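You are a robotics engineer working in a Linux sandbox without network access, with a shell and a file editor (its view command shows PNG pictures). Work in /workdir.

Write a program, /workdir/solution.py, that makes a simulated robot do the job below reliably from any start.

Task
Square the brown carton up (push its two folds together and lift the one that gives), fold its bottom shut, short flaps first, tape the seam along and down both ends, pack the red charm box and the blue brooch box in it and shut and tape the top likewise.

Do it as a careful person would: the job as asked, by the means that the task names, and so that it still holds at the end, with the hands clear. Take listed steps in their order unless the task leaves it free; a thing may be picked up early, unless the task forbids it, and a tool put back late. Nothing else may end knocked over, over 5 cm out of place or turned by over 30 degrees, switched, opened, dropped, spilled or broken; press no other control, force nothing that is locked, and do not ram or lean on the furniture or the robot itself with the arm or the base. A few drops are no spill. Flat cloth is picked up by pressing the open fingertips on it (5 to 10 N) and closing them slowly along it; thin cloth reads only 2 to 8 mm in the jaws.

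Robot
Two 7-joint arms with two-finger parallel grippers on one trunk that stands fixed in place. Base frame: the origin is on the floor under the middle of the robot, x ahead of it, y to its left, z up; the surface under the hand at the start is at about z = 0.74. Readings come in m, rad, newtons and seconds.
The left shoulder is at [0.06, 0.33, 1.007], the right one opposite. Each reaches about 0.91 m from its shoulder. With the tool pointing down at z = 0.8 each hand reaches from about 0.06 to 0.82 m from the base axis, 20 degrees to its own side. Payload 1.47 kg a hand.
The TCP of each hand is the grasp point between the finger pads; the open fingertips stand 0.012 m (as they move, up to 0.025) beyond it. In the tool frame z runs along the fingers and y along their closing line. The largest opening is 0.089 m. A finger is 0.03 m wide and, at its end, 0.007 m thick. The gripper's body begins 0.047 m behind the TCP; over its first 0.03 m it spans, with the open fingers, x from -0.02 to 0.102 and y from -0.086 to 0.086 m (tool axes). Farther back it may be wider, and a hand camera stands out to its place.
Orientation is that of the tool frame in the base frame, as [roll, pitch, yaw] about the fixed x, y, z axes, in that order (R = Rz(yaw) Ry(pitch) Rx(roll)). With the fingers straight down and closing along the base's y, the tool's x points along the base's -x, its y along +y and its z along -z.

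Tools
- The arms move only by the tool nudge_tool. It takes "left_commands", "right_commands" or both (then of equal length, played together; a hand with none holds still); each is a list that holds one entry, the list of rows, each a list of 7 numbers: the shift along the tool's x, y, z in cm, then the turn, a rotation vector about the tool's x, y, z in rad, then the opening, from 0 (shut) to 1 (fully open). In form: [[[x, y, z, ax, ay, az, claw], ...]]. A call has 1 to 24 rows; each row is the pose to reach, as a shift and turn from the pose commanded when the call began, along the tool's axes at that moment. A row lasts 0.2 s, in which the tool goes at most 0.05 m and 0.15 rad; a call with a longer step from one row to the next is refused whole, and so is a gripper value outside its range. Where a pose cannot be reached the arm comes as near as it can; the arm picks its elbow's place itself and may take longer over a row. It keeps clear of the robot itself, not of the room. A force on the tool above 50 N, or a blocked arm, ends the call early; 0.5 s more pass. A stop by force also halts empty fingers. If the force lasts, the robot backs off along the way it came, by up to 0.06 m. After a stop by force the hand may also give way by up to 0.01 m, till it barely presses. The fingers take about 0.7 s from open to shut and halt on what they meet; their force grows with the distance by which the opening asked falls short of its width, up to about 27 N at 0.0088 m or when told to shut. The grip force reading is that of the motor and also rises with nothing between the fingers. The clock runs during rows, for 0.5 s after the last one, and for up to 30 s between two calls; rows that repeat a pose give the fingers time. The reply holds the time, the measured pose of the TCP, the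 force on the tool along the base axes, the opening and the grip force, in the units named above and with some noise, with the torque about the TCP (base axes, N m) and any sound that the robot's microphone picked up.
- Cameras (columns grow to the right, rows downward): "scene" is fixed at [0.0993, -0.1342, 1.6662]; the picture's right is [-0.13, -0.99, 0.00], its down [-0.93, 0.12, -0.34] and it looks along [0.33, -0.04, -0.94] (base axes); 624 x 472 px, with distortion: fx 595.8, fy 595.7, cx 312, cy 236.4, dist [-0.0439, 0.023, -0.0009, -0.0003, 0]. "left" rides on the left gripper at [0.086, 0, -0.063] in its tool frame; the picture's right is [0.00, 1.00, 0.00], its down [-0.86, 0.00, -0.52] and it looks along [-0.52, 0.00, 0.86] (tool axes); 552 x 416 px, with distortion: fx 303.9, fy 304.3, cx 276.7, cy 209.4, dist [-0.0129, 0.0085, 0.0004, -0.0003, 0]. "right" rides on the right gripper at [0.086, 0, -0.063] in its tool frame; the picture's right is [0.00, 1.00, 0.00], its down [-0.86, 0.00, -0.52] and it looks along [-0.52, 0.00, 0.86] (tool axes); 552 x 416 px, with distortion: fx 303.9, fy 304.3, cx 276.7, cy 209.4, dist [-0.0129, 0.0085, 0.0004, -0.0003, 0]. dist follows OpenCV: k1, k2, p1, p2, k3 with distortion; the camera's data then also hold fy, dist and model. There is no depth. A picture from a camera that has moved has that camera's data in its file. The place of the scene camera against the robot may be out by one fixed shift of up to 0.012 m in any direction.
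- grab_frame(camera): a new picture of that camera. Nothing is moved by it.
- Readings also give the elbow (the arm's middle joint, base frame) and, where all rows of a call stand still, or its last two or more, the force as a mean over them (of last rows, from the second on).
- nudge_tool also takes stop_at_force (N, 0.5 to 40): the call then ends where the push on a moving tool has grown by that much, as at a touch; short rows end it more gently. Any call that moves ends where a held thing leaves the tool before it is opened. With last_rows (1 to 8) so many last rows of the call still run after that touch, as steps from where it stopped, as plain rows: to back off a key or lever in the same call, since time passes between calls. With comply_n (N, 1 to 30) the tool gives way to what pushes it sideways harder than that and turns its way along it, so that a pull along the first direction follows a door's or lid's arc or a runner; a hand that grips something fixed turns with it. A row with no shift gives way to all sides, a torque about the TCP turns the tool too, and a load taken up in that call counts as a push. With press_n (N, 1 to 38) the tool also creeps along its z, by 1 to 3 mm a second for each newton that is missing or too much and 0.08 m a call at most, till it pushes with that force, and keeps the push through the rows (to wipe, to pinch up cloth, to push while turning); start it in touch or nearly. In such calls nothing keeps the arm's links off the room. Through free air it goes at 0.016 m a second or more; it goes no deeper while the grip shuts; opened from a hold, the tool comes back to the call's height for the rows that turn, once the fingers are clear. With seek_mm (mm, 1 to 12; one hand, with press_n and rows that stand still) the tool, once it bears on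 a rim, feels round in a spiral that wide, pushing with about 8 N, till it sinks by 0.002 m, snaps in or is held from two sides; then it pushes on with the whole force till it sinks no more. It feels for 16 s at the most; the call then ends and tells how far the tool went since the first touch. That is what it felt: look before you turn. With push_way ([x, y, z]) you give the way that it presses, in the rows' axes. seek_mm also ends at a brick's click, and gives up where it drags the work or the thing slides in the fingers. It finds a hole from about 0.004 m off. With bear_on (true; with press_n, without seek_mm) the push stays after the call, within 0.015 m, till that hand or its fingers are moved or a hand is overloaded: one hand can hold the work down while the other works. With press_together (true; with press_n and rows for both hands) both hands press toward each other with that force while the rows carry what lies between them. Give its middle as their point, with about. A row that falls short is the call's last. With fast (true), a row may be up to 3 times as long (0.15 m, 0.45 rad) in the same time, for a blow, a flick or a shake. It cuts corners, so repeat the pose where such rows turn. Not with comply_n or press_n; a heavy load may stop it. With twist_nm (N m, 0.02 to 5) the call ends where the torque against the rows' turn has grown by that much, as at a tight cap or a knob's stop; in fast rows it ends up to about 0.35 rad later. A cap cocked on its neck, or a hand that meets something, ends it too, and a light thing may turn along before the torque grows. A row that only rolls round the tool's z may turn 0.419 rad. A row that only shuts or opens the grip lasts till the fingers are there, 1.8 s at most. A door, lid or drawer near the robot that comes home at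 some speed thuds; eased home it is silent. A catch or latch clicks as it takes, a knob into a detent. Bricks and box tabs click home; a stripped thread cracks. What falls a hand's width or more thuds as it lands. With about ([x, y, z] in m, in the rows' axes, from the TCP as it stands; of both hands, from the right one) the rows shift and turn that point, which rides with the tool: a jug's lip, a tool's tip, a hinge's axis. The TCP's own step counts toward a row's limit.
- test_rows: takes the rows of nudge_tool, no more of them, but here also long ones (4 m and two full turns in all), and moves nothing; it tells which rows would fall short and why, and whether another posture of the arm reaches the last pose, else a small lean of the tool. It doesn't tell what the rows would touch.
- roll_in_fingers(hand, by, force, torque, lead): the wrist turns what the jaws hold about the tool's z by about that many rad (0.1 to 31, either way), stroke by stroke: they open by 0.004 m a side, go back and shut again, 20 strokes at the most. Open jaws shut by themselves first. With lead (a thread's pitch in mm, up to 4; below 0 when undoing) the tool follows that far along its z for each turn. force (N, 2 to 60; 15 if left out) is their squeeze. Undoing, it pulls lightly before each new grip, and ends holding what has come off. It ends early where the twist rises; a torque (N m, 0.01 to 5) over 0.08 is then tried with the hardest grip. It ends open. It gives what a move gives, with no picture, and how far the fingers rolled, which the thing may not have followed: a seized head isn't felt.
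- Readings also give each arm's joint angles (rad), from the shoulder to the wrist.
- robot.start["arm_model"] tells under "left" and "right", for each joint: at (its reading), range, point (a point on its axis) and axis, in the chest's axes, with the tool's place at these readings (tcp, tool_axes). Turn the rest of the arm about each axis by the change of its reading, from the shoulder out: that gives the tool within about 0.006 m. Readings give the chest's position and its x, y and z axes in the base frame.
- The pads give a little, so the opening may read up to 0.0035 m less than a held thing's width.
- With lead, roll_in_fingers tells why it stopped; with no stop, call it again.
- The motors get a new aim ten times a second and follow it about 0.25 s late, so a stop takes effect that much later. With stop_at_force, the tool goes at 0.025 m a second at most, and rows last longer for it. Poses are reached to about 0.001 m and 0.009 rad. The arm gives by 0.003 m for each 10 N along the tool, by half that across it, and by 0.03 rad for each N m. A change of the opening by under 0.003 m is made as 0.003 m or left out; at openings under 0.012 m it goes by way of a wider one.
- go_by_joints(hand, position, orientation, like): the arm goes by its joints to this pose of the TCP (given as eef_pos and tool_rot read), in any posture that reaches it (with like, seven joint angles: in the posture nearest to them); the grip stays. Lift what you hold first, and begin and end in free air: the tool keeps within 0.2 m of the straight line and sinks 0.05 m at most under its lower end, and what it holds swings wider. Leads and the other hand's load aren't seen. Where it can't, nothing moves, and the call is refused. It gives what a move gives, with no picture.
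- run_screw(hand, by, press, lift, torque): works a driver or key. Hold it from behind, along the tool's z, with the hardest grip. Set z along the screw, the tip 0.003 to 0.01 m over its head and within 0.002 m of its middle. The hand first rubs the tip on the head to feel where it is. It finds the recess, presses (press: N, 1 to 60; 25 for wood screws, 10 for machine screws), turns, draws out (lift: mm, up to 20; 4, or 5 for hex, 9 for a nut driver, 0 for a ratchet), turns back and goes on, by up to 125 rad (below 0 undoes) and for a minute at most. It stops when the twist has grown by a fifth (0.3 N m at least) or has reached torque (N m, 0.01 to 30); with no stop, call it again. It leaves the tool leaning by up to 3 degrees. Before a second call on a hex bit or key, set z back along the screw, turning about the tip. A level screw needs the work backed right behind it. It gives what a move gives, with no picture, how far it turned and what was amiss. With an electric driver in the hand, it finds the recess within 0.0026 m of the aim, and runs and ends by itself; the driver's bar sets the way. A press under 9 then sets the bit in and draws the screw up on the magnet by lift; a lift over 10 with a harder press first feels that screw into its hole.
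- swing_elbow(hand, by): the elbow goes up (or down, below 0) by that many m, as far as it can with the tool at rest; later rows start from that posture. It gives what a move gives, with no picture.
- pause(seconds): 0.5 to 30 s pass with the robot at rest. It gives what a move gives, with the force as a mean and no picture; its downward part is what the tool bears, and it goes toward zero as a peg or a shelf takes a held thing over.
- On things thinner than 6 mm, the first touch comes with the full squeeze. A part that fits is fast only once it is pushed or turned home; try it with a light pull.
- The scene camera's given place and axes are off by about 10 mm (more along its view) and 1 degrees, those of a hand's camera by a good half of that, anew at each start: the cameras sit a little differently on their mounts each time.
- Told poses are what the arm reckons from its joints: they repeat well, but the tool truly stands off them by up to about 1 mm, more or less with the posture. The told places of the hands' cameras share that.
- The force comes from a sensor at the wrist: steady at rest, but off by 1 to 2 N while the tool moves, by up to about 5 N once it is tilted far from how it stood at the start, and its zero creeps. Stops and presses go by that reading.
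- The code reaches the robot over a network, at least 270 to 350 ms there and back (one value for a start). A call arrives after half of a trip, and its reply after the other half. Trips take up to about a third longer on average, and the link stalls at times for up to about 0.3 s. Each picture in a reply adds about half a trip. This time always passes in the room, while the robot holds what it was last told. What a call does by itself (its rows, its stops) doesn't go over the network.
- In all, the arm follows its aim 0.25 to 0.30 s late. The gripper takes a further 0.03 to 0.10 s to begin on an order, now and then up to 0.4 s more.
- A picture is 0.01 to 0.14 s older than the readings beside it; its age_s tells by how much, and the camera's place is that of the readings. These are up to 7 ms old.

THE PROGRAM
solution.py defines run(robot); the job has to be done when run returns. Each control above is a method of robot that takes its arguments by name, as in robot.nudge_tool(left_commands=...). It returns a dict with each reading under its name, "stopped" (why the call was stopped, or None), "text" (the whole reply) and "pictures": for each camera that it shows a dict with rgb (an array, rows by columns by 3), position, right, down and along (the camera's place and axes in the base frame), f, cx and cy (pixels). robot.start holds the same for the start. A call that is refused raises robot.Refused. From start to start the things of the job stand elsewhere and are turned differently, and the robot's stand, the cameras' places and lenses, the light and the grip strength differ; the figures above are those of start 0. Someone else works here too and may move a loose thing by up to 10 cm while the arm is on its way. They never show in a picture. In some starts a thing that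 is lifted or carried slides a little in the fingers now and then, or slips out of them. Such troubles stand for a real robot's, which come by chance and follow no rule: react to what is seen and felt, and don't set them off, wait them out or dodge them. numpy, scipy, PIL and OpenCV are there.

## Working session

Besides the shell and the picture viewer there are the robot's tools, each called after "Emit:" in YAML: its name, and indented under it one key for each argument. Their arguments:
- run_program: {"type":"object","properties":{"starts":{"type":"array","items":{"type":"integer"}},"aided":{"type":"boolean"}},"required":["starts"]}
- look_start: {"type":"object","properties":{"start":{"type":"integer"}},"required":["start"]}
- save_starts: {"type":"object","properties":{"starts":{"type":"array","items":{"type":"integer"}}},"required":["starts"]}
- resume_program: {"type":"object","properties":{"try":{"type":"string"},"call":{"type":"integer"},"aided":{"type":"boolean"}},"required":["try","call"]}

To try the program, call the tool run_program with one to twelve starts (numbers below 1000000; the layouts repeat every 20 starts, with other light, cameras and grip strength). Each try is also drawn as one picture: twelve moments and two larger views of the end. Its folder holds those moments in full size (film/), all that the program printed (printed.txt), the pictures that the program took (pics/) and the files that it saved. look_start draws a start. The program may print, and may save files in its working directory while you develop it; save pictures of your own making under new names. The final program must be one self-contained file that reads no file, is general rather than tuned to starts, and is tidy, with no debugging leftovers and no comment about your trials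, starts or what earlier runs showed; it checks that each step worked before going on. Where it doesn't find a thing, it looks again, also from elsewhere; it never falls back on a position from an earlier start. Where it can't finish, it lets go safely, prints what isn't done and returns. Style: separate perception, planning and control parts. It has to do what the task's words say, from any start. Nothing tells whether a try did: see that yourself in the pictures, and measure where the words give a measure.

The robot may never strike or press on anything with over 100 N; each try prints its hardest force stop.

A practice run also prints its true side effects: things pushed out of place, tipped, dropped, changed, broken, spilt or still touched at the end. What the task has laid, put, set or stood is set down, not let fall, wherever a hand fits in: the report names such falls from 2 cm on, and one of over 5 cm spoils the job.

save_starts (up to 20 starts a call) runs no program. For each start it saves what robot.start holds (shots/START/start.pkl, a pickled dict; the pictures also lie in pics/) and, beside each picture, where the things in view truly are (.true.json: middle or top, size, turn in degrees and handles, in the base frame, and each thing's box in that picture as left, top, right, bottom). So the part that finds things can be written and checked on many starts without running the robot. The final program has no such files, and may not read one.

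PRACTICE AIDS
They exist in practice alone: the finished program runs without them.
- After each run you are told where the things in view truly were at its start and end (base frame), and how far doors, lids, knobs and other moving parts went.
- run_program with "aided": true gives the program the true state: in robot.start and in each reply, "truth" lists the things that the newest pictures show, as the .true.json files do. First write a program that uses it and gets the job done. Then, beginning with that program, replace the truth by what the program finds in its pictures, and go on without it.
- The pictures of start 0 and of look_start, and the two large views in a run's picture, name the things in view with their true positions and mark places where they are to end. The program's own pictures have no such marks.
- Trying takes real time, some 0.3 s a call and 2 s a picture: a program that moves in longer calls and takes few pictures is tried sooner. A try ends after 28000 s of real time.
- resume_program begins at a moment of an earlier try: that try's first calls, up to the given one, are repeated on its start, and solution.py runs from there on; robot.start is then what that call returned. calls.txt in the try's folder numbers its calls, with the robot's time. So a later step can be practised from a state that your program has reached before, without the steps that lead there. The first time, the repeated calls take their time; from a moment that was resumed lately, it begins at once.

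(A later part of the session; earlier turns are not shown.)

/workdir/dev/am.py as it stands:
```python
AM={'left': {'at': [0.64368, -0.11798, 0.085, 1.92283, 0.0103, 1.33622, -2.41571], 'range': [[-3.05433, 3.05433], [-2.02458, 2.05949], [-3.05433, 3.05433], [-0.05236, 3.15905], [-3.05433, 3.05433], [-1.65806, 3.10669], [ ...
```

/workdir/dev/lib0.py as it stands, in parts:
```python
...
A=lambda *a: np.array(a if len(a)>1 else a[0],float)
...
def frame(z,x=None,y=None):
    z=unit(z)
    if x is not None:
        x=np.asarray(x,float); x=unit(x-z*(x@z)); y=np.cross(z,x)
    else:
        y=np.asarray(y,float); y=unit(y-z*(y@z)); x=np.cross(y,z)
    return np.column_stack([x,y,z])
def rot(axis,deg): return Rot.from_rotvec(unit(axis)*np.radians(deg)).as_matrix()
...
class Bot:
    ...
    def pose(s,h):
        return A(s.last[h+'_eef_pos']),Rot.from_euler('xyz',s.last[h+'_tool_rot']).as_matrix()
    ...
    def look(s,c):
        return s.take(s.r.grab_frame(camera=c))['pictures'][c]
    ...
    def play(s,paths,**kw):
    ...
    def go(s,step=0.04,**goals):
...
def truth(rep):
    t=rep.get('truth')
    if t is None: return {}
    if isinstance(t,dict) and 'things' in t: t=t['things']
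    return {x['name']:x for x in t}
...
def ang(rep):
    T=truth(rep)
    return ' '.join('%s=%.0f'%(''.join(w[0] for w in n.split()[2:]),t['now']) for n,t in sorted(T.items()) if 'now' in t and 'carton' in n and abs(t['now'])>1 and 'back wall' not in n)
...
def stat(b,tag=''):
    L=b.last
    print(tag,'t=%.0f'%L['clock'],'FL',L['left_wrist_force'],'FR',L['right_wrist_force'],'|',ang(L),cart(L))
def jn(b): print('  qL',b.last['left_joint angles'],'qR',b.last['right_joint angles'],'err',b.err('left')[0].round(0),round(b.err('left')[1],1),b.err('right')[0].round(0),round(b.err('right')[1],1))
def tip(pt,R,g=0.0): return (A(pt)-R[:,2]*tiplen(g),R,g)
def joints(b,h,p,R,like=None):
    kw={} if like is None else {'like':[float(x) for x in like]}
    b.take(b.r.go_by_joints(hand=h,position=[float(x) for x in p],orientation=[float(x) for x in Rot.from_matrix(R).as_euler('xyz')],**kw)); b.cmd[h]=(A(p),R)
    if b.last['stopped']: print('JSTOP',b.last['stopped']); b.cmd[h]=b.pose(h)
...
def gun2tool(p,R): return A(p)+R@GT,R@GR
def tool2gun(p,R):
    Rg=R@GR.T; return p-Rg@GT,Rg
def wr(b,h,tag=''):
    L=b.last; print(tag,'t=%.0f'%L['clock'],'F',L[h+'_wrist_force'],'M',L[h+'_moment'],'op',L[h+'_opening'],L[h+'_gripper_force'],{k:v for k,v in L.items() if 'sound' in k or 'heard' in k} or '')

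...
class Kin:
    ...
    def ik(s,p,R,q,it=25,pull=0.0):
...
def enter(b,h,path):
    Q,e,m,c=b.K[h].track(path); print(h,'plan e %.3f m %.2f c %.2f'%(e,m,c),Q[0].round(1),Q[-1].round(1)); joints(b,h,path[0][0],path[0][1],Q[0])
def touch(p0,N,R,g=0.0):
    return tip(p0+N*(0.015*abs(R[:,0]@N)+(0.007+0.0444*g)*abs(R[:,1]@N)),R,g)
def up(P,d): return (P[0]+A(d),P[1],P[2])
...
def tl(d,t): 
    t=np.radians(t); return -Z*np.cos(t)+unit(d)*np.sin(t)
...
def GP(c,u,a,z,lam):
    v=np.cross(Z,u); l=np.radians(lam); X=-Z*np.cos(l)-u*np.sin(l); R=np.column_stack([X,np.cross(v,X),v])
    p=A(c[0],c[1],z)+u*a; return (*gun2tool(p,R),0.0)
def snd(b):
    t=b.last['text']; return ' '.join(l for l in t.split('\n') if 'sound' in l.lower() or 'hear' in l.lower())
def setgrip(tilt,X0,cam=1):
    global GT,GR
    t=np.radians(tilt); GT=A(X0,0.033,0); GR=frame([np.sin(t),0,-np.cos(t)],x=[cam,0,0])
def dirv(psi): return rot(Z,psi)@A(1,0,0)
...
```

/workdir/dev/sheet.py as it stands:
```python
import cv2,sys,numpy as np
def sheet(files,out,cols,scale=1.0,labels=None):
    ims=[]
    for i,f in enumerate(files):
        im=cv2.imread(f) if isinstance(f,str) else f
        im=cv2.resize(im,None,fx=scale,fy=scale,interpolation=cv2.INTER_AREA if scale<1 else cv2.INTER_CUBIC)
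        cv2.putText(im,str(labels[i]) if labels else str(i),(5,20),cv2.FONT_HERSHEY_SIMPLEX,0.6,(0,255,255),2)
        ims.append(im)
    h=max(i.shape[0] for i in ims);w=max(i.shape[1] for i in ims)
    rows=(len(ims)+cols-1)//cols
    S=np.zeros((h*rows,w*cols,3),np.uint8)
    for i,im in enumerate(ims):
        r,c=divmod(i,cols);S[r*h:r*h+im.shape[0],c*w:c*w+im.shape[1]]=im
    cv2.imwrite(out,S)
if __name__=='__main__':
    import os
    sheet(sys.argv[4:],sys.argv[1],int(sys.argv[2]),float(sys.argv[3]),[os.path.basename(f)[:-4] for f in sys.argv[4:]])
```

Emit:
resume_program:
  try: "016_start6"
  call: 61
  aided: true

```text
start 6: the program crashed; ended at 142 s after 20 calls; force stops 0; side effects: none; picture: runs/019_start6/film.png
truly, at the start (base frame, m): brown carton middle [0.494, -0.018, 0.742], turned -98.0 degrees; red charm box middle [0.604, 0.224, 0.755], turned 6.0 degrees; brown carton inside top [0.45, -0.012, 0.818], turned -98.0 degrees; blue brooch box middle [0.35, 0.183, 0.757], turned -128.0 degrees; brown carton back wall middle [0.474, -0.167, 0.751], turned to 178.0 degrees (shut 90.0, open 0.0); brown carton back bottom flap middle [0.386, -0.155, 0.751], turned to 0.0 degrees (shut 90.0, open 0.0); brown carton back top flap middle [0.562, -0.178, 0.751], turned to 0.0 degrees (shut 90.0, open 0.0); brown carton front bottom flap middle [0.406, -0.006, 0.742], turned to 0.0 degrees (shut 90.0, open 0.0); brown carton left wall middle [0.498, 0.012, 0.748], turned to 2.0 degrees (shut 90.0, open 0.0); brown carton left bottom flap middle [0.414, 0.023, 0.748], turned to 0.0 degrees (shut 90.0, open 0.0); brown carton front top flap middle [0.582, -0.03, 0.742], turned to 0.0 degrees (shut 90.0, open 0.0);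 red tape gun middle [0.499, -0.37, 0.769], turned 9.0 degrees; brown carton left top flap middle [0.582, 0.0, 0.748], turned to 0.0 degrees (shut 90.0, open 0.0); carton leaflet middle [0.784, -0.069, 0.873], turned -86.0 degrees
truly, at the end (base frame, m): brown carton middle [0.382, -0.087, 0.866], turned -147.0 degrees; red charm box middle [0.604, 0.224, 0.755], turned 6.0 degrees; blue brooch box middle [0.35, 0.183, 0.757], turned -128.0 degrees; brown carton back bottom flap middle [0.45, -0.193, 0.943], turned to 46.6 degrees (shut 90.0, open 0.0); brown carton front bottom flap middle [0.397, -0.11, 0.944], turned to 46.0 degrees (shut 90.0, open 0.0); brown carton back wall middle [0.465, -0.216, 0.866], turned to 90.3 degrees (shut 90.0, open 0.0); brown carton left bottom flap middle [0.482, -0.114, 0.915], turned to 86.8 degrees (shut 90.0, open 0.0); brown carton right bottom flap middle [0.366, -0.189, 0.915], turned to 86.9 degrees (shut 90.0, open 0.0); brown carton left wall middle [0.514, -0.094, 0.866], turned to 89.7 degrees (shut 90.0, open 0.0); brown carton right wall middle [0.334, -0.209, 0.866], turned to 89.7 degrees (shut 90.0, open 0.0); brown carton back top flap middle [0.465, -0.216, 0.778], turned to 0.0 degrees (shut 90.0, open 0.0); brown carton front top flap middle [0.383, -0.087, 0.778], turned to 1.3 degrees (shut 90.0, open 0.0); red tape gun middle [0.499, -0.37, 0.769], turned 9.0 degrees; brown carton left top flap middle [0.514, -0.094, 0.782], turned to 0.0 degrees (shut 90.0, open 0.0); brown carton right top flap middle [0.334, -0.209, 0.782], turned to -0.0 degrees (shut 90.0, open 0.0); carton leaflet middle [0.784, -0.069, 0.873], turned -86.0 degrees
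truly, parts that move: brown carton back wall turns from 90 (shut) to 0 (open) degrees: 178 at the start, 90.1 to 178 on the way, 90.3 at the end; brown carton back bottom flap turns from 90 (shut) to 0 (open) degrees: 0 at the start, -2.2 to 90.3 on the way, 46.6 at the end; brown carton back top flap turns from 90 (shut) to 0 (open) degrees: 0 at the start, 0 to 0.5 on the way, 0 at the end; brown carton front bottom flap turns from 90 (shut) to 0 (open) degrees: 0 at the start, 0 to 90.3 on the way, 46 at the end; brown carton left wall turns from 90 (shut) to 0 (open) degrees: 2 at the start, 2 to 89.9 on the way, 89.7 at the end; brown carton left bottom flap turns from 90 (shut) to 0 (open) degrees: 0 at the start, 0 to 149.1 on the way, 86.8 at the end; brown carton front top flap turns from 90 (shut) to 0 (open) degrees: 0 at the start, 0 to 1.3 on the way, 1.3 at the end; brown carton left top flap turns from 90 (shut) to 0 (open) degrees: 0 at the start, 0 to 0 on the way, 0 at the end
right plan e 0.000 m 1.02 c 0.67 [ 0.4 -0.1  0.   1.9  0.   1.3 -1.2] [ 0.3 -0.2 -0.   2.1 -0.   1.2 -0.3]
lift t=116 FL [0.2, -0.3, 0.1] FR [-0.2, 0.0, -1.0] | bbf=-2 lbf=84 lw=87 rbf=83 rw=87 ([0.327, -0.146, 0.89], -90.0, 87)
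put t=124 FL [0.5, 0.2, 0.5] FR [0.1, 0.0, -0.1] | lbf=84 lw=87 rbf=83 rw=87 ([0.381, -0.085, 0.866], -145.0, 90)
left plan e 0.000 m 0.67 c 1.26 [-0.4 -0.8  1.1  2.2  1.   1.   2.4] [-0.8 -0.7  1.6  2.1  1.1  0.7  2.3]
right plan e 0.000 m 1.04 c 0.38 [-0.   0.1 -0.   1.8  0.4  1.6  0.9] [ 0.1 -0.   0.1  2.1  0.5  1.3  0.9]
60 t=133 FL [-2.3, 3.5, 2.1] FR [2.1, -4.6, 3.6] | bbf=58 fbf=57 lbf=88 lw=90 rbf=88 rw=90 ([0.383, -0.087, 0.866], -147.0, 90)
90 t=135 FL [-3.6, 4.0, 6.5] FR [2.3, -4.9, 7.2] | bbf=81 fbf=79 lbf=89 lw=90 rbf=89 rw=90 ([0.383, -0.088, 0.866], -147.0, 90)
102 t=137 FL [-3.5, 3.3, 8.2] FR [1.6, -4.7, 10.5] | bbf=90 fbf=90 lbf=90 lw=90 rbf=90 rw=90 ([0.383, -0.088, 0.866], -147.0, 90)
20 t=139 FL [0.4, -0.4, 0.1] FR [0.0, -0.3, 1.1] | bbf=47 fbf=46 ftf=1 lbf=87 lw=90 rbf=87 rw=90 ([0.382, -0.087, 0.866], -147.0, 90)
long t=141 FL [0.8, -0.1, 0.1] FR [-0.2, -0.4, 0.8] | bbf=47 fbf=46 ftf=1 lbf=87 lw=90 rbf=87 rw=90 ([0.382, -0.087, 0.866], -147.0, 90)
Traceback (most recent call last):
  File "solution.py", line 267, in run
    b.go(**{h:up(P(h,20),Z*0.08-F[h][1]*0.05) for h in F}); b.look('scene'); stat(b,'long'); print(standpose(b))
                                                                                                   ~~~~~~~~~^^^
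  File "solution.py", line 248, in standpose
    T=truth(b.last); t=T['brown carton inside']; c=A(t['top']); u=dirv(t['yaw']); return c,u,np.cross(Z,u)
                       ~^^^^^^^^^^^^^^^^^^^^^^^
KeyError: 'brown carton inside'
```

```bash
cd /workdir && tail -1 runs/019_start6/calls.txt
cat > dev/e18.py <<'EOF'
def run(robot):
    b=Bot(robot); b.K={h:Kin(AM[h]) for h in AM}; b.grip={'left':0.,'right':0.}
    c=A(0.4237,-0.1515,0.8665); u=dirv(-147); v=np.cross(Z,u)
    setgrip(0,-0.19)
    g={'yaw':9,'handles':[[0.409,-0.402,0.769]]}; Rg=rot(Z,g['yaw']); pg=A(g['handles'][0])+Rg@A(0.235,-0.033,0)
    p,R=gun2tool(pg,Rg); top=0.9204
    path=[(p+Z*0.15,R),(p,R),(p+Z*0.3,R)]
    enter(b,'right',path)
    b.go(right=(p+Z*0.06,R,0.5)); b.go(right=(p,R)); b.look('right'); b.go(right=(None,None,0)); b.go(step=0.01,right=(p+Z*0.04,R)); b.look('right'); b.go(right=(p+Z*0.38,R)); wr(b,'right','lift')
    b.go(left=up(b.cmd['left']+(0,),A(-0.02,0.1,0.0)))
    b.go(right=GP(c,u,-0.05,top+0.09,0)); jn(b); b.look('scene'); b.look('right'); print(truth(b.last).get('red tape gun'))
    p,R=tool2gun(*b.pose('right')); print('expect',p+R@A(-0.1415,0.0505,0),p+R@A(-0.235,0.033,0))
    b.go(right=GP(c,u,-0.14,top+0.07,-10)); b.go(right=GP(c,u,-0.14,top-0.05,-10)); jn(b)
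    RL=frame(tl(v,0.01),x=u); H=lambda z,u0=0.07: touch(A(c[0],c[1],z)+u*u0,Z,RL,0.6)
    RL=frame(tl(v-0.6*u,30),x=Z)
    enter(b,'left',[up(H(top+0.07),-v*0.05),H(top)])
    b.go(left=H(top+0.07)); b.go(step=0.01,left=H(top-0.003)); b.look('scene'); b.look('left'); stat(b,'hold'); jn(b)
EOF
cat dev/lib0.py dev/am.py dev/e18.py > solution.py
```

```text
81 141.2 s grab_frame
```

Emit:
resume_program:
  try: "019_start6"
  call: 81
  aided: true

```text
start 6: the program ran to its end; ended at 173 s after 19 calls; force stops 0; side effects: carton back bottom is still touched; carton front bottom is still touched; tape gun is still touched; picture: runs/020_start6/film.png
truly, at the start (base frame, m): brown carton middle [0.494, -0.018, 0.742], turned -98.0 degrees; red charm box middle [0.604, 0.224, 0.755], turned 6.0 degrees; brown carton inside top [0.45, -0.012, 0.818], turned -98.0 degrees; blue brooch box middle [0.35, 0.183, 0.757], turned -128.0 degrees; brown carton back wall middle [0.474, -0.167, 0.751], turned to 178.0 degrees (shut 90.0, open 0.0); brown carton back bottom flap middle [0.386, -0.155, 0.751], turned to 0.0 degrees (shut 90.0, open 0.0); brown carton back top flap middle [0.562, -0.178, 0.751], turned to 0.0 degrees (shut 90.0, open 0.0); brown carton front bottom flap middle [0.406, -0.006, 0.742], turned to 0.0 degrees (shut 90.0, open 0.0); brown carton left wall middle [0.498, 0.012, 0.748], turned to 2.0 degrees (shut 90.0, open 0.0); brown carton left bottom flap middle [0.414, 0.023, 0.748], turned to 0.0 degrees (shut 90.0, open 0.0); brown carton front top flap middle [0.582, -0.03, 0.742], turned to 0.0 degrees (shut 90.0, open 0.0); red tape gun middle [0.499, -0.37, 0.769], turned 9.0 degrees; brown carton left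 top flap middle [0.582, 0.0, 0.748], turned to 0.0 degrees (shut 90.0, open 0.0); carton leaflet middle [0.784, -0.069, 0.873], turned -86.0 degrees
truly, at the end (base frame, m): brown carton middle [0.389, -0.098, 0.866], turned -147.0 degrees; red charm box middle [0.604, 0.224, 0.755], turned 6.0 degrees; brown carton inside top [0.431, -0.163, 0.911], turned -147.0 degrees; blue brooch box middle [0.35, 0.183, 0.757], turned -128.0 degrees; brown carton right bottom flap middle [0.373, -0.2, 0.914], turned to 88.0 degrees (shut 90.0, open 0.0); brown carton front bottom flap middle [0.408, -0.127, 0.934], turned to 64.0 degrees (shut 90.0, open 0.0); red tape gun middle [0.588, -0.013, 0.994], turned 138.0 degrees; brown carton back bottom flap middle [0.454, -0.199, 0.934], turned to 63.1 degrees (shut 90.0, open 0.0); brown carton right wall middle [0.341, -0.221, 0.866], turned to 89.9 degrees (shut 90.0, open 0.0); brown carton left bottom flap middle [0.489, -0.126, 0.914], turned to 88.0 degrees (shut 90.0, open 0.0); brown carton back wall middle [0.472, -0.227, 0.866], turned to 90.1 degrees (shut 90.0, open 0.0); brown carton left wall middle [0.521, -0.105, 0.866], turned to 89.9 degrees (shut 90.0, open 0.0); brown carton front top flap middle [0.388, -0.097, 0.778], turned to -2.1 degrees (shut 90.0, open 0.0); brown carton back top flap middle [0.469, -0.222, 0.777], turned to 9.5 degrees (shut 90.0, open 0.0); brown carton left top flap middle [0.52, -0.104, 0.781], turned to 0.0 degrees (shut 90.0, open 0.0); carton leaflet middle [0.784, -0.069, 0.873], turned -86.0 degrees
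truly, parts that move: brown carton back wall turns from 90 (shut) to 0 (open) degrees: 178 at the start, 90.1 to 178 on the way, 90.1 at the end; brown carton back bottom flap turns from 90 (shut) to 0 (open) degrees: 0 at the start, -2.2 to 90.3 on the way, 63.1 at the end; brown carton back top flap turns from 90 (shut) to 0 (open) degrees: 0 at the start, 0 to 9.5 on the way, 9.5 at the end; brown carton front bottom flap turns from 90 (shut) to 0 (open) degrees: 0 at the start, 0 to 90.3 on the way, 64 at the end; brown carton left wall turns from 90 (shut) to 0 (open) degrees: 2 at the start, 2 to 89.9 on the way, 89.9 at the end; brown carton left bottom flap turns from 90 (shut) to 0 (open) degrees: 0 at the start, 0 to 90 on the way, 88 at the end; brown carton front top flap turns from 90 (shut) to 0 (open) degrees: 0 at the start, -2.1 to 1.3 on the way, -2.1 at the end; brown carton left top flap turns from 90 (shut) to 0 (open) degrees: 0 at the start, 0 to 0 on the way, 0 at the end
right plan e 0.000 m 0.65 c 0.67 [-0.2 -0.2  0.   2.4  0.   0.9 -0.3] [-0.2 -0.3  0.   2.   0.   1.4 -0.3]
lift t=154 F [0.0, 0.1, -3.7] M [-0.15, 0.29, -0.01] op 0.022 20.0 
  qL [-0.236, -0.965, 0.651, 2.459, 0.89, 1.215, 2.264] qR [-0.103, 0.386, 0.079, 1.492, 1.33, 2.133, 1.196] err [-0. -1.  0.] 0.1 [-0. -0.  0.] 0.5
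{'name': 'red tape gun', 'centre': [0.494, -0.075, 1.144], 'size': [0.307, 0.125, 0.058], 'yaw': 123.0, 'tilt': 125, 'foot_top_z': [1.001, 1.287], 'handles': [[0.508, -0.129, 1.221]]}
expect [ 0.5084 -0.0971  1.1521] [ 0.4929 -0.1064  1.2455]
  qL [-0.234, -0.965, 0.651, 2.459, 0.89, 1.213, 2.264] qR [0.021, 0.944, 0.112, 1.009, 1.293, 1.993, 1.326] err [-0. -1.  0.] 0.1 [ 0. -0. -0.] 0.3
left plan e 0.000 m 1.05 c 0.64 [ 0.7 -0.1  0.5  2.1 -0.5  0.7  1. ] [ 0.7  0.2  0.5  2.  -0.7  0.6  1.2]
hold t=171 FL [-0.1, 1.5, 25.9] FR [-0.7, -0.7, -2.1] | bbf=63 btf=10 fbf=64 ftf=-2 lbf=88 lw=90 rbf=88 rw=90 ([0.389, -0.098, 0.866], -147.0, 90)
  qL [0.698, 0.195, 0.456, 1.984, -0.724, 0.649, 1.178] qR [0.021, 0.942, 0.112, 1.009, 1.295, 1.993, 1.326] err [ 1. -5. 21.] 1.9 [-0.  0.  0.] 0.3
```

```bash
cd /workdir && ls runs/020_start6/pics/*.png && python3 dev/sheet.py view/a.png 3 0.85 $(ls runs/020_start6/pics/*.png | tail -6)
```

```text
runs/020_start6/pics/109_scene.png
runs/020_start6/pics/113_right.png
runs/020_start6/pics/117_right.png
runs/020_start6/pics/122_scene.png
runs/020_start6/pics/123_right.png
runs/020_start6/pics/130_scene.png
runs/020_start6/pics/131_left.png
```

View /workdir/view/a.png

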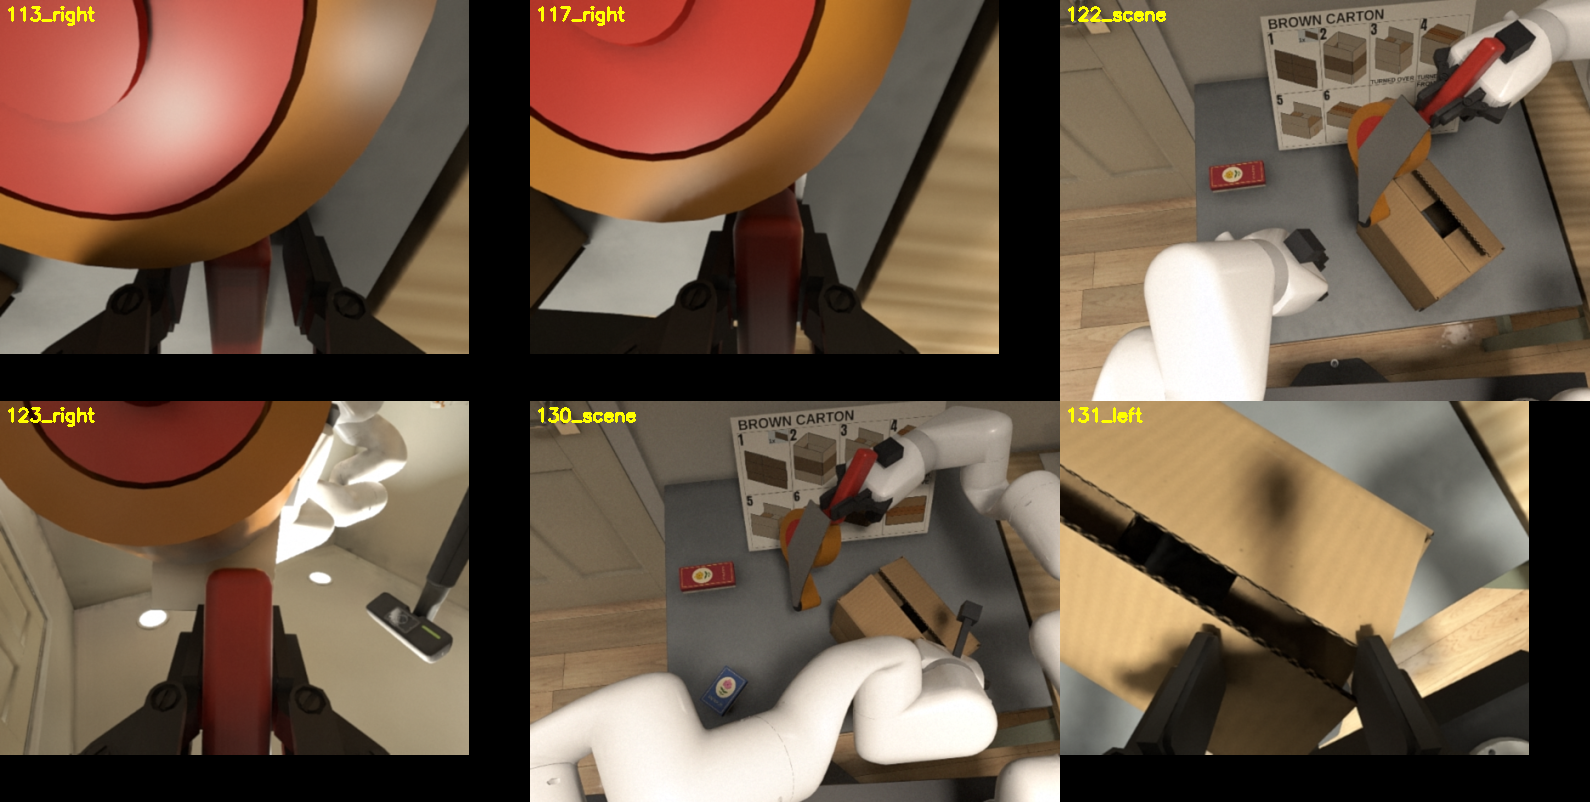

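```bash
cd /workdir
cat >> dev/lib0.py <<'EOF'
def lerp(P,Q,t):
    return (P[0]*(1-t)+Q[0]*t,P[1]@Rot.from_rotvec(Rot.from_matrix(P[1].T@Q[1]).as_rotvec()*t).as_matrix())
def hops(b,h,P,n=4):
    K=b.K[h]; q=A(b.last[h+'_joint angles']); P0=b.cmd[h]
    for i in range(1,4*n+1):
        T=lerp(P0,P,i/(4*n)); q,e=K.ik(T[0],T[1],q,15,0.08)
        if i%4==0: print('hop',q[0].round(1),e.round(3)); joints(b,h,T[0],T[1],q[0])
EOF
cat > dev/e19.py <<'EOF'
def run(robot):
    b=Bot(robot); b.K={h:Kin(AM[h]) for h in AM}; b.grip={'left':0.,'right':0.}
    c=A(0.4237,-0.1515,0.8665); u=dirv(-147); v=np.cross(Z,u)
    setgrip(45,-0.205)
    g={'yaw':9,'handles':[[0.409,-0.402,0.769]]}; Rg=rot(Z,g['yaw']); pg=A(g['handles'][0])+Rg@A(0.235,-0.033,0)
    p,R=gun2tool(pg,Rg); top=0.9204
    b.go(right=(p+Z*0.25,frame(-Z,x=A(1,0,0)),0.5))
    hops(b,'right',(p-R[:,2]*0.06,R),2)
    b.go(right=(p,R)); jn(b); b.look('right'); b.go(right=(None,None,0)); b.go(step=0.01,right=(p+Z*0.04,R)); b.look('right'); b.go(right=(p+Z*0.15+A(0.04,0,0),R)); wr(b,'right','lift'); jn(b)
    b.go(left=up(b.cmd['left']+(0,),A(-0.02,0.1,0.0)))
    hops(b,'right',GP(A(0.5,-0.36,0),dirv(-120),0,0.93,0),3)
    hops(b,'right',GP(c,u,-0.05,top+0.09,0),2); jn(b); b.look('scene'); b.look('right'); print(truth(b.last).get('red tape gun'))
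    p,R=tool2gun(*b.pose('right')); print('expect',p+R@A(-0.1415,0.0505,0),p+R@A(-0.235,0.033,0))
    b.go(right=GP(c,u,-0.14,top+0.07,0)); b.go(right=GP(c,u,-0.14,top-0.05,0)); jn(b)
    RL=frame(-Z,x=u); H=lambda z,g,u0=0.065: tip(A(c[0],c[1],z)+u*u0,RL,g)
    enter(b,'left',[up(H(top+0.08,1),-v*0.05),H(top,1)])
    b.go(left=H(top+0.07,0.85)); b.play({'left':[H(top+z,g) for z,g in((0.04,0.85),(0.03,0.75),(0.02,0.62),(0.01,0.55),(0.003,0.52),(-0.003,0.52))]}); b.look('scene'); b.look('left'); stat(b,'hold'); jn(b)
EOF
cat dev/lib0.py dev/am.py dev/e19.py > solution.py
```

```text
(no output)
```

Emit:
resume_program:
  try: "019_start6"
  call: 81
  aided: true

```text
start 6: the program crashed; ended at 162 s after 13 calls; force stops 0; side effects: tape gun is still touched; picture: runs/021_start6/film.png
truly, at the start (base frame, m): brown carton middle [0.494, -0.018, 0.742], turned -98.0 degrees; red charm box middle [0.604, 0.224, 0.755], turned 6.0 degrees; brown carton inside top [0.45, -0.012, 0.818], turned -98.0 degrees; blue brooch box middle [0.35, 0.183, 0.757], turned -128.0 degrees; brown carton back wall middle [0.474, -0.167, 0.751], turned to 178.0 degrees (shut 90.0, open 0.0); brown carton back bottom flap middle [0.386, -0.155, 0.751], turned to 0.0 degrees (shut 90.0, open 0.0); brown carton back top flap middle [0.562, -0.178, 0.751], turned to 0.0 degrees (shut 90.0, open 0.0); brown carton front bottom flap middle [0.406, -0.006, 0.742], turned to 0.0 degrees (shut 90.0, open 0.0); brown carton left wall middle [0.498, 0.012, 0.748], turned to 2.0 degrees (shut 90.0, open 0.0); brown carton left bottom flap middle [0.414, 0.023, 0.748], turned to 0.0 degrees (shut 90.0, open 0.0); brown carton front top flap middle [0.582,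 -0.03, 0.742], turned to 0.0 degrees (shut 90.0, open 0.0); red tape gun middle [0.499, -0.37, 0.769], turned 9.0 degrees; brown carton left top flap middle [0.582, 0.0, 0.748], turned to 0.0 degrees (shut 90.0, open 0.0); carton leaflet middle [0.784, -0.069, 0.873], turned -86.0 degrees
truly, at the end (base frame, m): brown carton middle [0.382, -0.087, 0.866], turned -147.0 degrees; red charm box middle [0.604, 0.224, 0.755], turned 6.0 degrees; red tape gun middle [0.539, -0.339, 1.009], turned -3.0 degrees; brown carton back bottom flap middle [0.45, -0.193, 0.943], turned to 46.6 degrees (shut 90.0, open 0.0); brown carton front bottom flap middle [0.397, -0.11, 0.944], turned to 46.0 degrees (shut 90.0, open 0.0); brown carton back wall middle [0.465, -0.216, 0.866], turned to 90.3 degrees (shut 90.0, open 0.0); brown carton right bottom flap middle [0.366, -0.189, 0.915], turned to 86.9 degrees (shut 90.0, open 0.0); brown carton left bottom flap middle [0.482, -0.114, 0.915], turned to 86.8 degrees (shut 90.0, open 0.0); brown carton right wall middle [0.334, -0.209, 0.866], turned to 89.7 degrees (shut 90.0, open 0.0); brown carton left wall middle [0.514, -0.094, 0.866], turned to 89.7 degrees (shut 90.0, open 0.0); brown carton back top flap middle [0.465, -0.216, 0.778], turned to 0.0 degrees (shut 90.0, open 0.0); brown carton front top flap middle [0.383, -0.087, 0.778], turned to 1.3 degrees (shut 90.0, open 0.0); brown carton right top flap middle [0.334, -0.209, 0.782], turned to -0.0 degrees (shut 90.0, open 0.0); brown carton left top flap middle [0.514, -0.094, 0.782], turned to 0.0 degrees (shut 90.0, open 0.0); square picture glass middle [0.454, -0.626, 0.746], turned -156.0 degrees
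truly, parts that move: brown carton back wall turns from 90 (shut) to 0 (open) degrees: 178 at the start, 90.3 to 178 on the way, 90.3 at the end; brown carton back bottom flap turns from 90 (shut) to 0 (open) degrees: 0 at the start, 0 to 46.6 on the way, 46.6 at the end; brown carton back top flap turns from 90 (shut) to 0 (open) degrees: 0 at the start, 0 to 0 on the way, 0 at the end; brown carton front bottom flap turns from 90 (shut) to 0 (open) degrees: 0 at the start, 0 to 46 on the way, 46 at the end; brown carton left wall turns from 90 (shut) to 0 (open) degrees: 2 at the start, 2 to 89.7 on the way, 89.7 at the end; brown carton left bottom flap turns from 90 (shut) to 0 (open) degrees: 0 at the start, 0 to 86.8 on the way, 86.8 at the end; brown carton front top flap turns from 90 (shut) to 0 (open) degrees: 0 at the start, 0 to 1.3 on the way, 1.3 at the end; brown carton left top flap turns from 90 (shut) to 0 (open) degrees: 0 at the start, 0 to 0 on the way, 0 at the end
hop [-0.  -0.5 -0.2  2.8  0.   0.5 -0.4] [0.]
hop [ 1.2 -0.6 -1.8  3.1 -0.1 -0.6 -0.9] [0.015]
  qL [-0.365, -0.798, 0.946, 2.238, 0.941, 1.084, 2.417] qR [1.665, -0.789, -2.126, 2.953, 0.04, -0.824, -0.998] err [ 0. -1. -0.] 0.1 [0. 0. 0.] 0.1
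lift t=156 F [1.0, -1.8, -5.7] M [0.04, 0.24, 0.22] op 0.022 19.9 
  qL [-0.365, -0.796, 0.946, 2.236, 0.939, 1.086, 2.417] qR [0.607, -0.485, -0.888, 2.911, 0.075, -0.168, -0.593] err [ 0. -1. -0.] 0.1 [-1.  0. -1.] 0.2
hop [-0.  -0.3 -0.1  2.4  0.1  0.8 -0.2] [0.]
hop [-0.1  0.1 -0.1  1.6  0.2  1.7  0.1] [0.]
hop [-0.3  0.8  0.4  0.6  0.2  2.5  0.7] [0.009]
Traceback (most recent call last):
  File "solution.py", line 267, in run
    hops(b,'right',GP(A(0.5,-0.36,0),dirv(-120),0,0.93,0),3)
    ~~~~^^^^^^^^^^^^^^^^^^^^^^^^^^^^^^^^^^^^^^^^^^^^^^^^^^^^
  File "solution.py", line 255, in hops
    if i%4==0: print('hop',q[0].round(1),e.round(3)); joints(b,h,T[0],T[1],q[0])
                                                      ~~~~~~^^^^^^^^^^^^^^^^^^^^
  File "solution.py", line 95, in joints
    b.take(b.r.go_by_joints(hand=h,position=[float(x) for x in p],orientation=[float(x) for x in Rot.from_matrix(R).as_euler('xyz')],**kw)); b.cmd[h]=(A(p),R)
           ~~~~~~~~~~~~~~~~^^^^^^^^^^^^^^^^^^^^^^^^^^^^^^^^^^^^^^^^^^^^^^^^^^^^^^^^^^^^^^^^^^^^^^^^^^^^^^^^^^^^^^^^^^^^^^^^^^^^^^^^^^^^^^^
Refused: it found no way there; nothing moved
```

```bash
cd /workdir && tail -4 runs/021_start6/calls.txt
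cat > dev/e20.py <<'EOF'
def run(robot):
    b=Bot(robot); b.K={h:Kin(AM[h]) for h in AM}; b.grip={'left':0.,'right':0.}
    c=A(0.4237,-0.1515,0.8665); u=dirv(-147); v=np.cross(Z,u)
    setgrip(45,-0.205); top=0.9204
    b.go(right=up(b.cmd['right']+(0,),A(-0.05,0,0.1)))
    hops(b,'right',GP(c,u,-0.02,top+0.07,5),3); jn(b); b.look('scene'); b.look('right'); print(truth(b.last).get('red tape gun'))
    p,R=tool2gun(*b.pose('right')); print('expect',p+R@A(-0.1415,0.0505,0),p+R@A(-0.235,0.033,0))
    b.go(right=GP(c,u,-0.13,top+0.065,5)); b.go(right=GP(c,u,-0.135,top-0.05,5)); jn(b)
    RL=frame(-Z,x=u); H=lambda z,g,u0=0.065: tip(A(c[0],c[1],z)+u*u0,RL,g)
    enter(b,'left',[up(H(top+0.08,1),-v*0.05),H(top,1)])
    b.go(left=H(top+0.07,0.85)); b.play({'left':[H(top+z,g) for z,g in((0.04,0.85),(0.03,0.75),(0.02,0.62),(0.01,0.55),(0.003,0.52),(-0.003,0.52))]}); b.look('scene'); b.look('left'); stat(b,'hold'); jn(b)
EOF
cat dev/lib0.py dev/am.py dev/e20.py > solution.py
```

```text
90 156.1 s nudge_tool
91 157.6 s nudge_tool
92 159.8 s go_by_joints
93 161.8 s go_by_joints
```

Emit:
resume_program:
  try: "021_start6"
  call: 93
  aided: true

```text
start 6: the program ran to its end; ended at 182 s after 13 calls; force stops 0; side effects: carton back bottom is still touched; carton front bottom is still touched; tape gun is still touched; picture: runs/022_start6/film.png
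truly, at the start (base frame, m): brown carton middle [0.494, -0.018, 0.742], turned -98.0 degrees; red charm box middle [0.604, 0.224, 0.755], turned 6.0 degrees; brown carton inside top [0.45, -0.012, 0.818], turned -98.0 degrees; blue brooch box middle [0.35, 0.183, 0.757], turned -128.0 degrees; brown carton back wall middle [0.474, -0.167, 0.751], turned to 178.0 degrees (shut 90.0, open 0.0); brown carton back bottom flap middle [0.386, -0.155, 0.751], turned to 0.0 degrees (shut 90.0, open 0.0); brown carton back top flap middle [0.562, -0.178, 0.751], turned to 0.0 degrees (shut 90.0, open 0.0); brown carton front bottom flap middle [0.406, -0.006, 0.742], turned to 0.0 degrees (shut 90.0, open 0.0); brown carton left wall middle [0.498, 0.012, 0.748], turned to 2.0 degrees (shut 90.0, open 0.0); brown carton left bottom flap middle [0.414, 0.023, 0.748], turned to 0.0 degrees (shut 90.0, open 0.0); brown carton front top flap middle [0.582, -0.03, 0.742], turned to 0.0 degrees (shut 90.0, open 0.0); red tape gun middle [0.499, -0.37, 0.769], turned 9.0 degrees; brown carton left top flap middle [0.582, 0.0, 0.748], turned to 0.0 degrees (shut 90.0, open 0.0); carton leaflet middle [0.784, -0.069, 0.873], turned -86.0 degrees
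truly, at the end (base frame, m): brown carton middle [0.382, -0.087, 0.866], turned -147.0 degrees; red charm box middle [0.604, 0.224, 0.755], turned 6.0 degrees; brown carton inside top [0.424, -0.151, 0.911], turned -147.0 degrees; blue brooch box middle [0.35, 0.183, 0.757], turned -128.0 degrees; brown carton right bottom flap middle [0.366, -0.189, 0.914], turned to 89.4 degrees (shut 90.0, open 0.0); brown carton back bottom flap middle [0.445, -0.184, 0.921], turned to 84.3 degrees (shut 90.0, open 0.0); brown carton front bottom flap middle [0.403, -0.119, 0.92], turned to 85.6 degrees (shut 90.0, open 0.0); brown carton right wall middle [0.334, -0.21, 0.866], turned to 89.8 degrees (shut 90.0, open 0.0); red tape gun middle [0.567, -0.056, 1.015], turned 63.0 degrees; brown carton back wall middle [0.466, -0.216, 0.866], turned to 90.2 degrees (shut 90.0, open 0.0); brown carton left bottom flap middle [0.482, -0.114, 0.914], turned to 89.4 degrees (shut 90.0, open 0.0); brown carton right top flap middle [0.334, -0.21, 0.782], turned to -0.0 degrees (shut 90.0, open 0.0); brown carton left wall middle [0.514, -0.094, 0.866], turned to 89.8 degrees (shut 90.0, open 0.0); brown carton front top flap middle [0.383, -0.088, 0.778], turned to 1.0 degrees (shut 90.0, open 0.0); carton leaflet middle [0.784, -0.069, 0.873], turned -86.0 degrees
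truly, parts that move: brown carton back wall turns from 90 (shut) to 0 (open) degrees: 178 at the start, 90.2 to 178 on the way, 90.2 at the end; brown carton back bottom flap turns from 90 (shut) to 0 (open) degrees: 0 at the start, 0 to 84.3 on the way, 84.3 at the end; brown carton back top flap turns from 90 (shut) to 0 (open) degrees: 0 at the start, 0 to 0.3 on the way, 0.3 at the end; brown carton front bottom flap turns from 90 (shut) to 0 (open) degrees: 0 at the start, 0 to 85.6 on the way, 85.6 at the end; brown carton left wall turns from 90 (shut) to 0 (open) degrees: 2 at the start, 2 to 89.8 on the way, 89.8 at the end; brown carton left bottom flap turns from 90 (shut) to 0 (open) degrees: 0 at the start, 0 to 89.4 on the way, 89.4 at the end; brown carton front top flap turns from 90 (shut) to 0 (open) degrees: 0 at the start, 0 to 1.3 on the way, 1 at the end; brown carton left top flap turns from 90 (shut) to 0 (open) degrees: 0 at the start, 0 to 0 on the way, 0 at the end
hop [-0.1  0.  -0.   1.4  0.4  2.   0.5] [0.]
hop [-0.   0.1 -0.   1.4  0.6  2.   0.9] [0.]
hop [0.  0.  0.  1.5 0.7 1.9 1.2] [0.]
  qL [-0.237, -0.965, 0.651, 2.457, 0.892, 1.213, 2.262] qR [0.091, 0.045, -0.035, 1.491, 0.747, 1.904, 1.154] err [-0.  0.  0.] 0.0 [-0.  0. -0.] 0.4
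{'name': 'red tape gun', 'centre': [0.471, -0.118, 1.135], 'size': [0.307, 0.125, 0.058], 'yaw': 61.0, 'tilt': 93, 'foot_top_z': [0.975, 1.295], 'handles': [[0.452, -0.136, 1.226]]}
expect [ 0.4719 -0.1197  1.1355] [ 0.4505 -0.1336  1.2272]
  qL [-0.236, -0.967, 0.651, 2.459, 0.892, 1.215, 2.262] qR [0.12, 0.372, 0.07, 1.398, 0.723, 1.632, 1.1] err [-1.  0. -0.] 0.0 [-1. -0.  0.] 0.2
left plan e 0.000 m 1.55 c 0.60 [ 0.9  0.3  0.2  1.6 -0.   1.3 -1.5] [ 0.9  0.5  0.2  1.5 -0.1  1.2 -1.5]
hold t=181 FL [0.4, -0.2, 8.3] FR [-0.3, -0.7, -2.9] | bbf=84 fbf=86 lbf=89 lw=90 rbf=89 rw=90 ([0.382, -0.087, 0.866], -147.0, 90)
  qL [0.873, 0.471, 0.204, 1.478, -0.099, 1.19, -1.471] qR [0.12, 0.374, 0.07, 1.396, 0.724, 1.634, 1.101] err [ 1. -1.  6.] 0.7 [-1. -0. -0.] 0.2
```

```bash
cd /workdir && tail -1 runs/022_start6/calls.txt
cat > dev/e21.py <<'EOF'
def run(robot):
    b=Bot(robot); b.K={h:Kin(AM[h]) for h in AM}; b.grip={'left':0.52,'right':0.}
    c=A(0.424,-0.151,0.8665); u=dirv(-147); v=np.cross(Z,u)
    setgrip(45,-0.205); top=0.9204
    RL=frame(-Z,x=u); H=lambda z,g,u0=0.065: tip(A(c[0],c[1],z)+u*u0,RL,g)
    b.go(left=H(top-0.006,0.52)); stat(b,'hold')
    F0=A(b.last['right_wrist_force'])
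    def rep(tag):
        p,R=tool2gun(*b.pose('right')); F=A(b.last['right_wrist_force'])-F0
        print(tag,'u %.1f z %.1f'%((p-c)@u*1000,(p[2]-top)*1000),'F u%.1f v%.1f z%.1f'%(F@u,F@v,F[2]),'op',b.last['right_opening'],'FL',b.last['left_wrist_force'],ang(b.last)[:30],snd(b))
    rep('0')
    b.go(right=GP(c,u,-0.10,top-0.05,5),stop_at_force=3); rep('touch'); print(b.last['text'][:200])
    a=(tool2gun(*b.cmd['right'])[0]-c)@u+0.008
    b.go(right=GP(c,u,a,top-0.05,5)); rep('press')
    for z in(-0.035,-0.02,-0.005):
        b.go(step=0.008,right=GP(c,u,a,top+z,5)); rep('up')
    b.look('scene')
    for aa,z in((a,0.004),(a+0.006,0.007),(-0.095,0.007),(-0.07,0.007),(-0.04,0.007)):
        b.go(step=0.008,right=GP(c,u,aa,top+z,5)); rep('top')
    b.look('scene'); b.look('left'); b.look('right')
    b.go(left=H(top+0.08,0.52)); rep('leftoff'); b.go(left=up(H(top+0.1,0.52),A(-0.05,0.25,0))); b.look('scene'); rep('away')
EOF
cat dev/lib0.py dev/am.py dev/e21.py > solution.py
```

```text
106 181.8 s grab_frame
```

Emit:
resume_program:
  try: "022_start6"
  call: 106
  aided: true

```text
start 6: the program ran to its end; ended at 204 s after 18 calls; force stops 0; side effects: tape gun is still touched; picture: runs/023_start6/film.png
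truly, at the start (base frame, m): brown carton middle [0.494, -0.018, 0.742], turned -98.0 degrees; red charm box middle [0.604, 0.224, 0.755], turned 6.0 degrees; brown carton inside top [0.45, -0.012, 0.818], turned -98.0 degrees; blue brooch box middle [0.35, 0.183, 0.757], turned -128.0 degrees; brown carton back wall middle [0.474, -0.167, 0.751], turned to 178.0 degrees (shut 90.0, open 0.0); brown carton back bottom flap middle [0.386, -0.155, 0.751], turned to 0.0 degrees (shut 90.0, open 0.0); brown carton back top flap middle [0.562, -0.178, 0.751], turned to 0.0 degrees (shut 90.0, open 0.0); brown carton front bottom flap middle [0.406, -0.006, 0.742], turned to 0.0 degrees (shut 90.0, open 0.0); brown carton left wall middle [0.498, 0.012, 0.748], turned to 2.0 degrees (shut 90.0, open 0.0); brown carton left bottom flap middle [0.414, 0.023, 0.748], turned to 0.0 degrees (shut 90.0, open 0.0); brown carton front top flap middle [0.582, -0.03, 0.742], turned to 0.0 degrees (shut 90.0, open 0.0); red tape gun middle [0.499, -0.37, 0.769], turned 9.0 degrees; brown carton left top flap middle [0.582, 0.0, 0.748], turned to 0.0 degrees (shut 90.0, open 0.0); carton leaflet middle [0.784, -0.069, 0.873], turned -86.0 degrees
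truly, at the end (base frame, m): brown carton middle [0.374, -0.095, 0.866], turned -148.0 degrees; red charm box middle [0.604, 0.224, 0.755], turned 6.0 degrees; brown carton inside top [0.415, -0.159, 0.911], turned -148.0 degrees; blue brooch box middle [0.35, 0.183, 0.757], turned -128.0 degrees; red tape gun middle [0.488, -0.109, 1.075], turned 28.0 degrees; brown carton left bottom flap middle [0.473, -0.123, 0.913], turned to 89.7 degrees (shut 90.0, open 0.0); brown carton front bottom flap middle [0.395, -0.127, 0.917], turned to 89.7 degrees (shut 90.0, open 0.0); brown carton back bottom flap middle [0.436, -0.192, 0.917], turned to 89.6 degrees (shut 90.0, open 0.0); brown carton right bottom flap middle [0.357, -0.196, 0.913], turned to 89.7 degrees (shut 90.0, open 0.0); brown carton left wall middle [0.506, -0.103, 0.866], turned to 89.7 degrees (shut 90.0, open 0.0); brown carton back wall middle [0.456, -0.225, 0.866], turned to 90.3 degrees (shut 90.0, open 0.0); brown carton front top flap middle [0.374, -0.095, 0.778], turned to 0.1 degrees (shut 90.0, open 0.0); brown carton right wall middle [0.325, -0.217, 0.866], turned to 89.7 degrees (shut 90.0, open 0.0); brown carton left top flap middle [0.506, -0.103, 0.782], turned to 0.0 degrees (shut 90.0, open 0.0); brown carton right top flap middle [0.325, -0.217, 0.782], turned to -0.0 degrees (shut 90.0, open 0.0); carton leaflet middle [0.784, -0.069, 0.873], turned -86.0 degrees
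truly, parts that move: brown carton back wall turns from 90 (shut) to 0 (open) degrees: 178 at the start, 90.1 to 178 on the way, 90.3 at the end; brown carton back bottom flap turns from 90 (shut) to 0 (open) degrees: 0 at the start, 0 to 90.3 on the way, 89.6 at the end; brown carton back top flap turns from 90 (shut) to 0 (open) degrees: 0 at the start, 0 to 1 on the way, 1 at the end; brown carton front bottom flap turns from 90 (shut) to 0 (open) degrees: 0 at the start, 0 to 90.3 on the way, 89.7 at the end; brown carton left wall turns from 90 (shut) to 0 (open) degrees: 2 at the start, 2 to 89.9 on the way, 89.7 at the end; brown carton left bottom flap turns from 90 (shut) to 0 (open) degrees: 0 at the start, 0 to 90 on the way, 89.7 at the end; brown carton front top flap turns from 90 (shut) to 0 (open) degrees: 0 at the start, 0 to 1.3 on the way, 0.1 at the end; brown carton left top flap turns from 90 (shut) to 0 (open) degrees: 0 at the start, 0 to 0 on the way, 0 at the end
hold t=183 FL [0.7, -1.1, 12.7] FR [-0.2, -0.8, -2.9] | bbf=90 fbf=90 lbf=90 lw=90 rbf=90 rw=90 ([0.382, -0.087, 0.866], -147.0, 90)
0 u -133.8 z -50.3 F u0.0 v0.0 z0.0 op 0.022 FL [0.7, -1.1, 12.7] bbf=90 fbf=90 lbf=90 lw=90 rbf 
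touch u -119.3 z -50.0 F u-1.0 v0.2 z0.2 op 0.022 FL [0.3, 0.0, 6.1] bbf=86 fbf=86 lbf=90 lw=90 rbf heard: rip
clock: 185.1
left_eef_pos: [0.3701, -0.188, 0.9458]
left_tool_rot: [-3.126, 0.0, -2.564]
left_wrist_force: [0.3, 0.0, 6.1]
left_moment: [0.03, 0.08, -0.05]
left_opening: 0.0464
left_gripper_force: 0.4
press u -115.0 z -49.0 F u-4.6 v0.1 z0.5 op 0.022 FL [-2.2, -1.8, 6.4] bbf=85 fbf=86 lbf=90 lw=90 rbf 
up u -114.5 z -34.5 F u-4.4 v0.1 z-0.4 op 0.022 FL [-2.0, -1.5, 6.4] bbf=85 fbf=86 lbf=90 lw=90 rbf heard: rip
up u -114.4 z -18.7 F u-4.2 v0.2 z-0.1 op 0.0224 FL [-2.2, -1.5, 6.3] bbf=85 fbf=86 lbf=90 lw=90 rbf heard: rip
up u -114.3 z -4.3 F u-3.6 v0.3 z0.5 op 0.0224 FL [-2.1, -1.4, 6.1] bbf=85 fbf=86 lbf=90 lw=90 rbf 
top u -108.5 z 5.2 F u-1.2 v0.1 z2.5 op 0.022 FL [-2.3, -1.8, 6.3] bbf=85 fbf=86 lbf=90 lw=90 rbf 
top u -108.0 z 7.4 F u-4.0 v0.1 z0.3 op 0.022 FL [-2.1, -1.6, 6.3] bbf=85 fbf=86 lbf=90 lw=90 rbf 
top u -101.9 z 8.1 F u-6.2 v-0.2 z1.4 op 0.0232 FL [-2.1, -1.9, 6.3] bbf=85 fbf=86 lbf=90 lw=90 rbf 
top u -79.2 z 10.9 F u-6.8 v-0.9 z5.2 op 0.0264 FL [-2.1, -2.2, 5.8] bbf=86 fbf=87 lbf=90 lw=90 rbf heard: rip
top u -38.0 z 11.7 F u-1.1 v-0.7 z8.4 op 0.022 FL [-1.0, -1.5, 3.8] bbf=90 fbf=90 lbf=90 lw=90 rbf heard: rip
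leftoff u -36.9 z 11.7 F u-0.8 v-0.7 z8.8 op 0.022 FL [0.7, -0.2, 0.2] bbf=90 fbf=90 lbf=90 lw=90 rbf 
away u -36.3 z 11.6 F u-0.4 v-0.6 z9.1 op 0.022 FL [0.1, -0.4, 0.0] bbf=90 fbf=90 lbf=90 lw=90 rbf
```

```bash
cd /workdir && python3 - <<'EOF'
import cv2,glob,sys
sys.path.insert(0,'dev'); from sheet import sheet
fs=sorted(glob.glob('runs/023_start6/pics/*.png')); print(fs)
ims=[]
for f in fs[-5:]:
    im=cv2.imread(f)
    if 'scene' in f: im=cv2.resize(im[110:370,220:520],None,fx=2,fy=2,interpolation=cv2.INTER_CUBIC)
    ims.append(im)
sheet([ims[0],ims[1],ims[4],ims[2]],'view/a.png',2)
EOF
```

```text
['runs/023_start6/pics/142_left.png', 'runs/023_start6/pics/150_scene.png', 'runs/023_start6/pics/156_scene.png', 'runs/023_start6/pics/157_left.png', 'runs/023_start6/pics/158_right.png', 'runs/023_start6/pics/161_scene.png']
```

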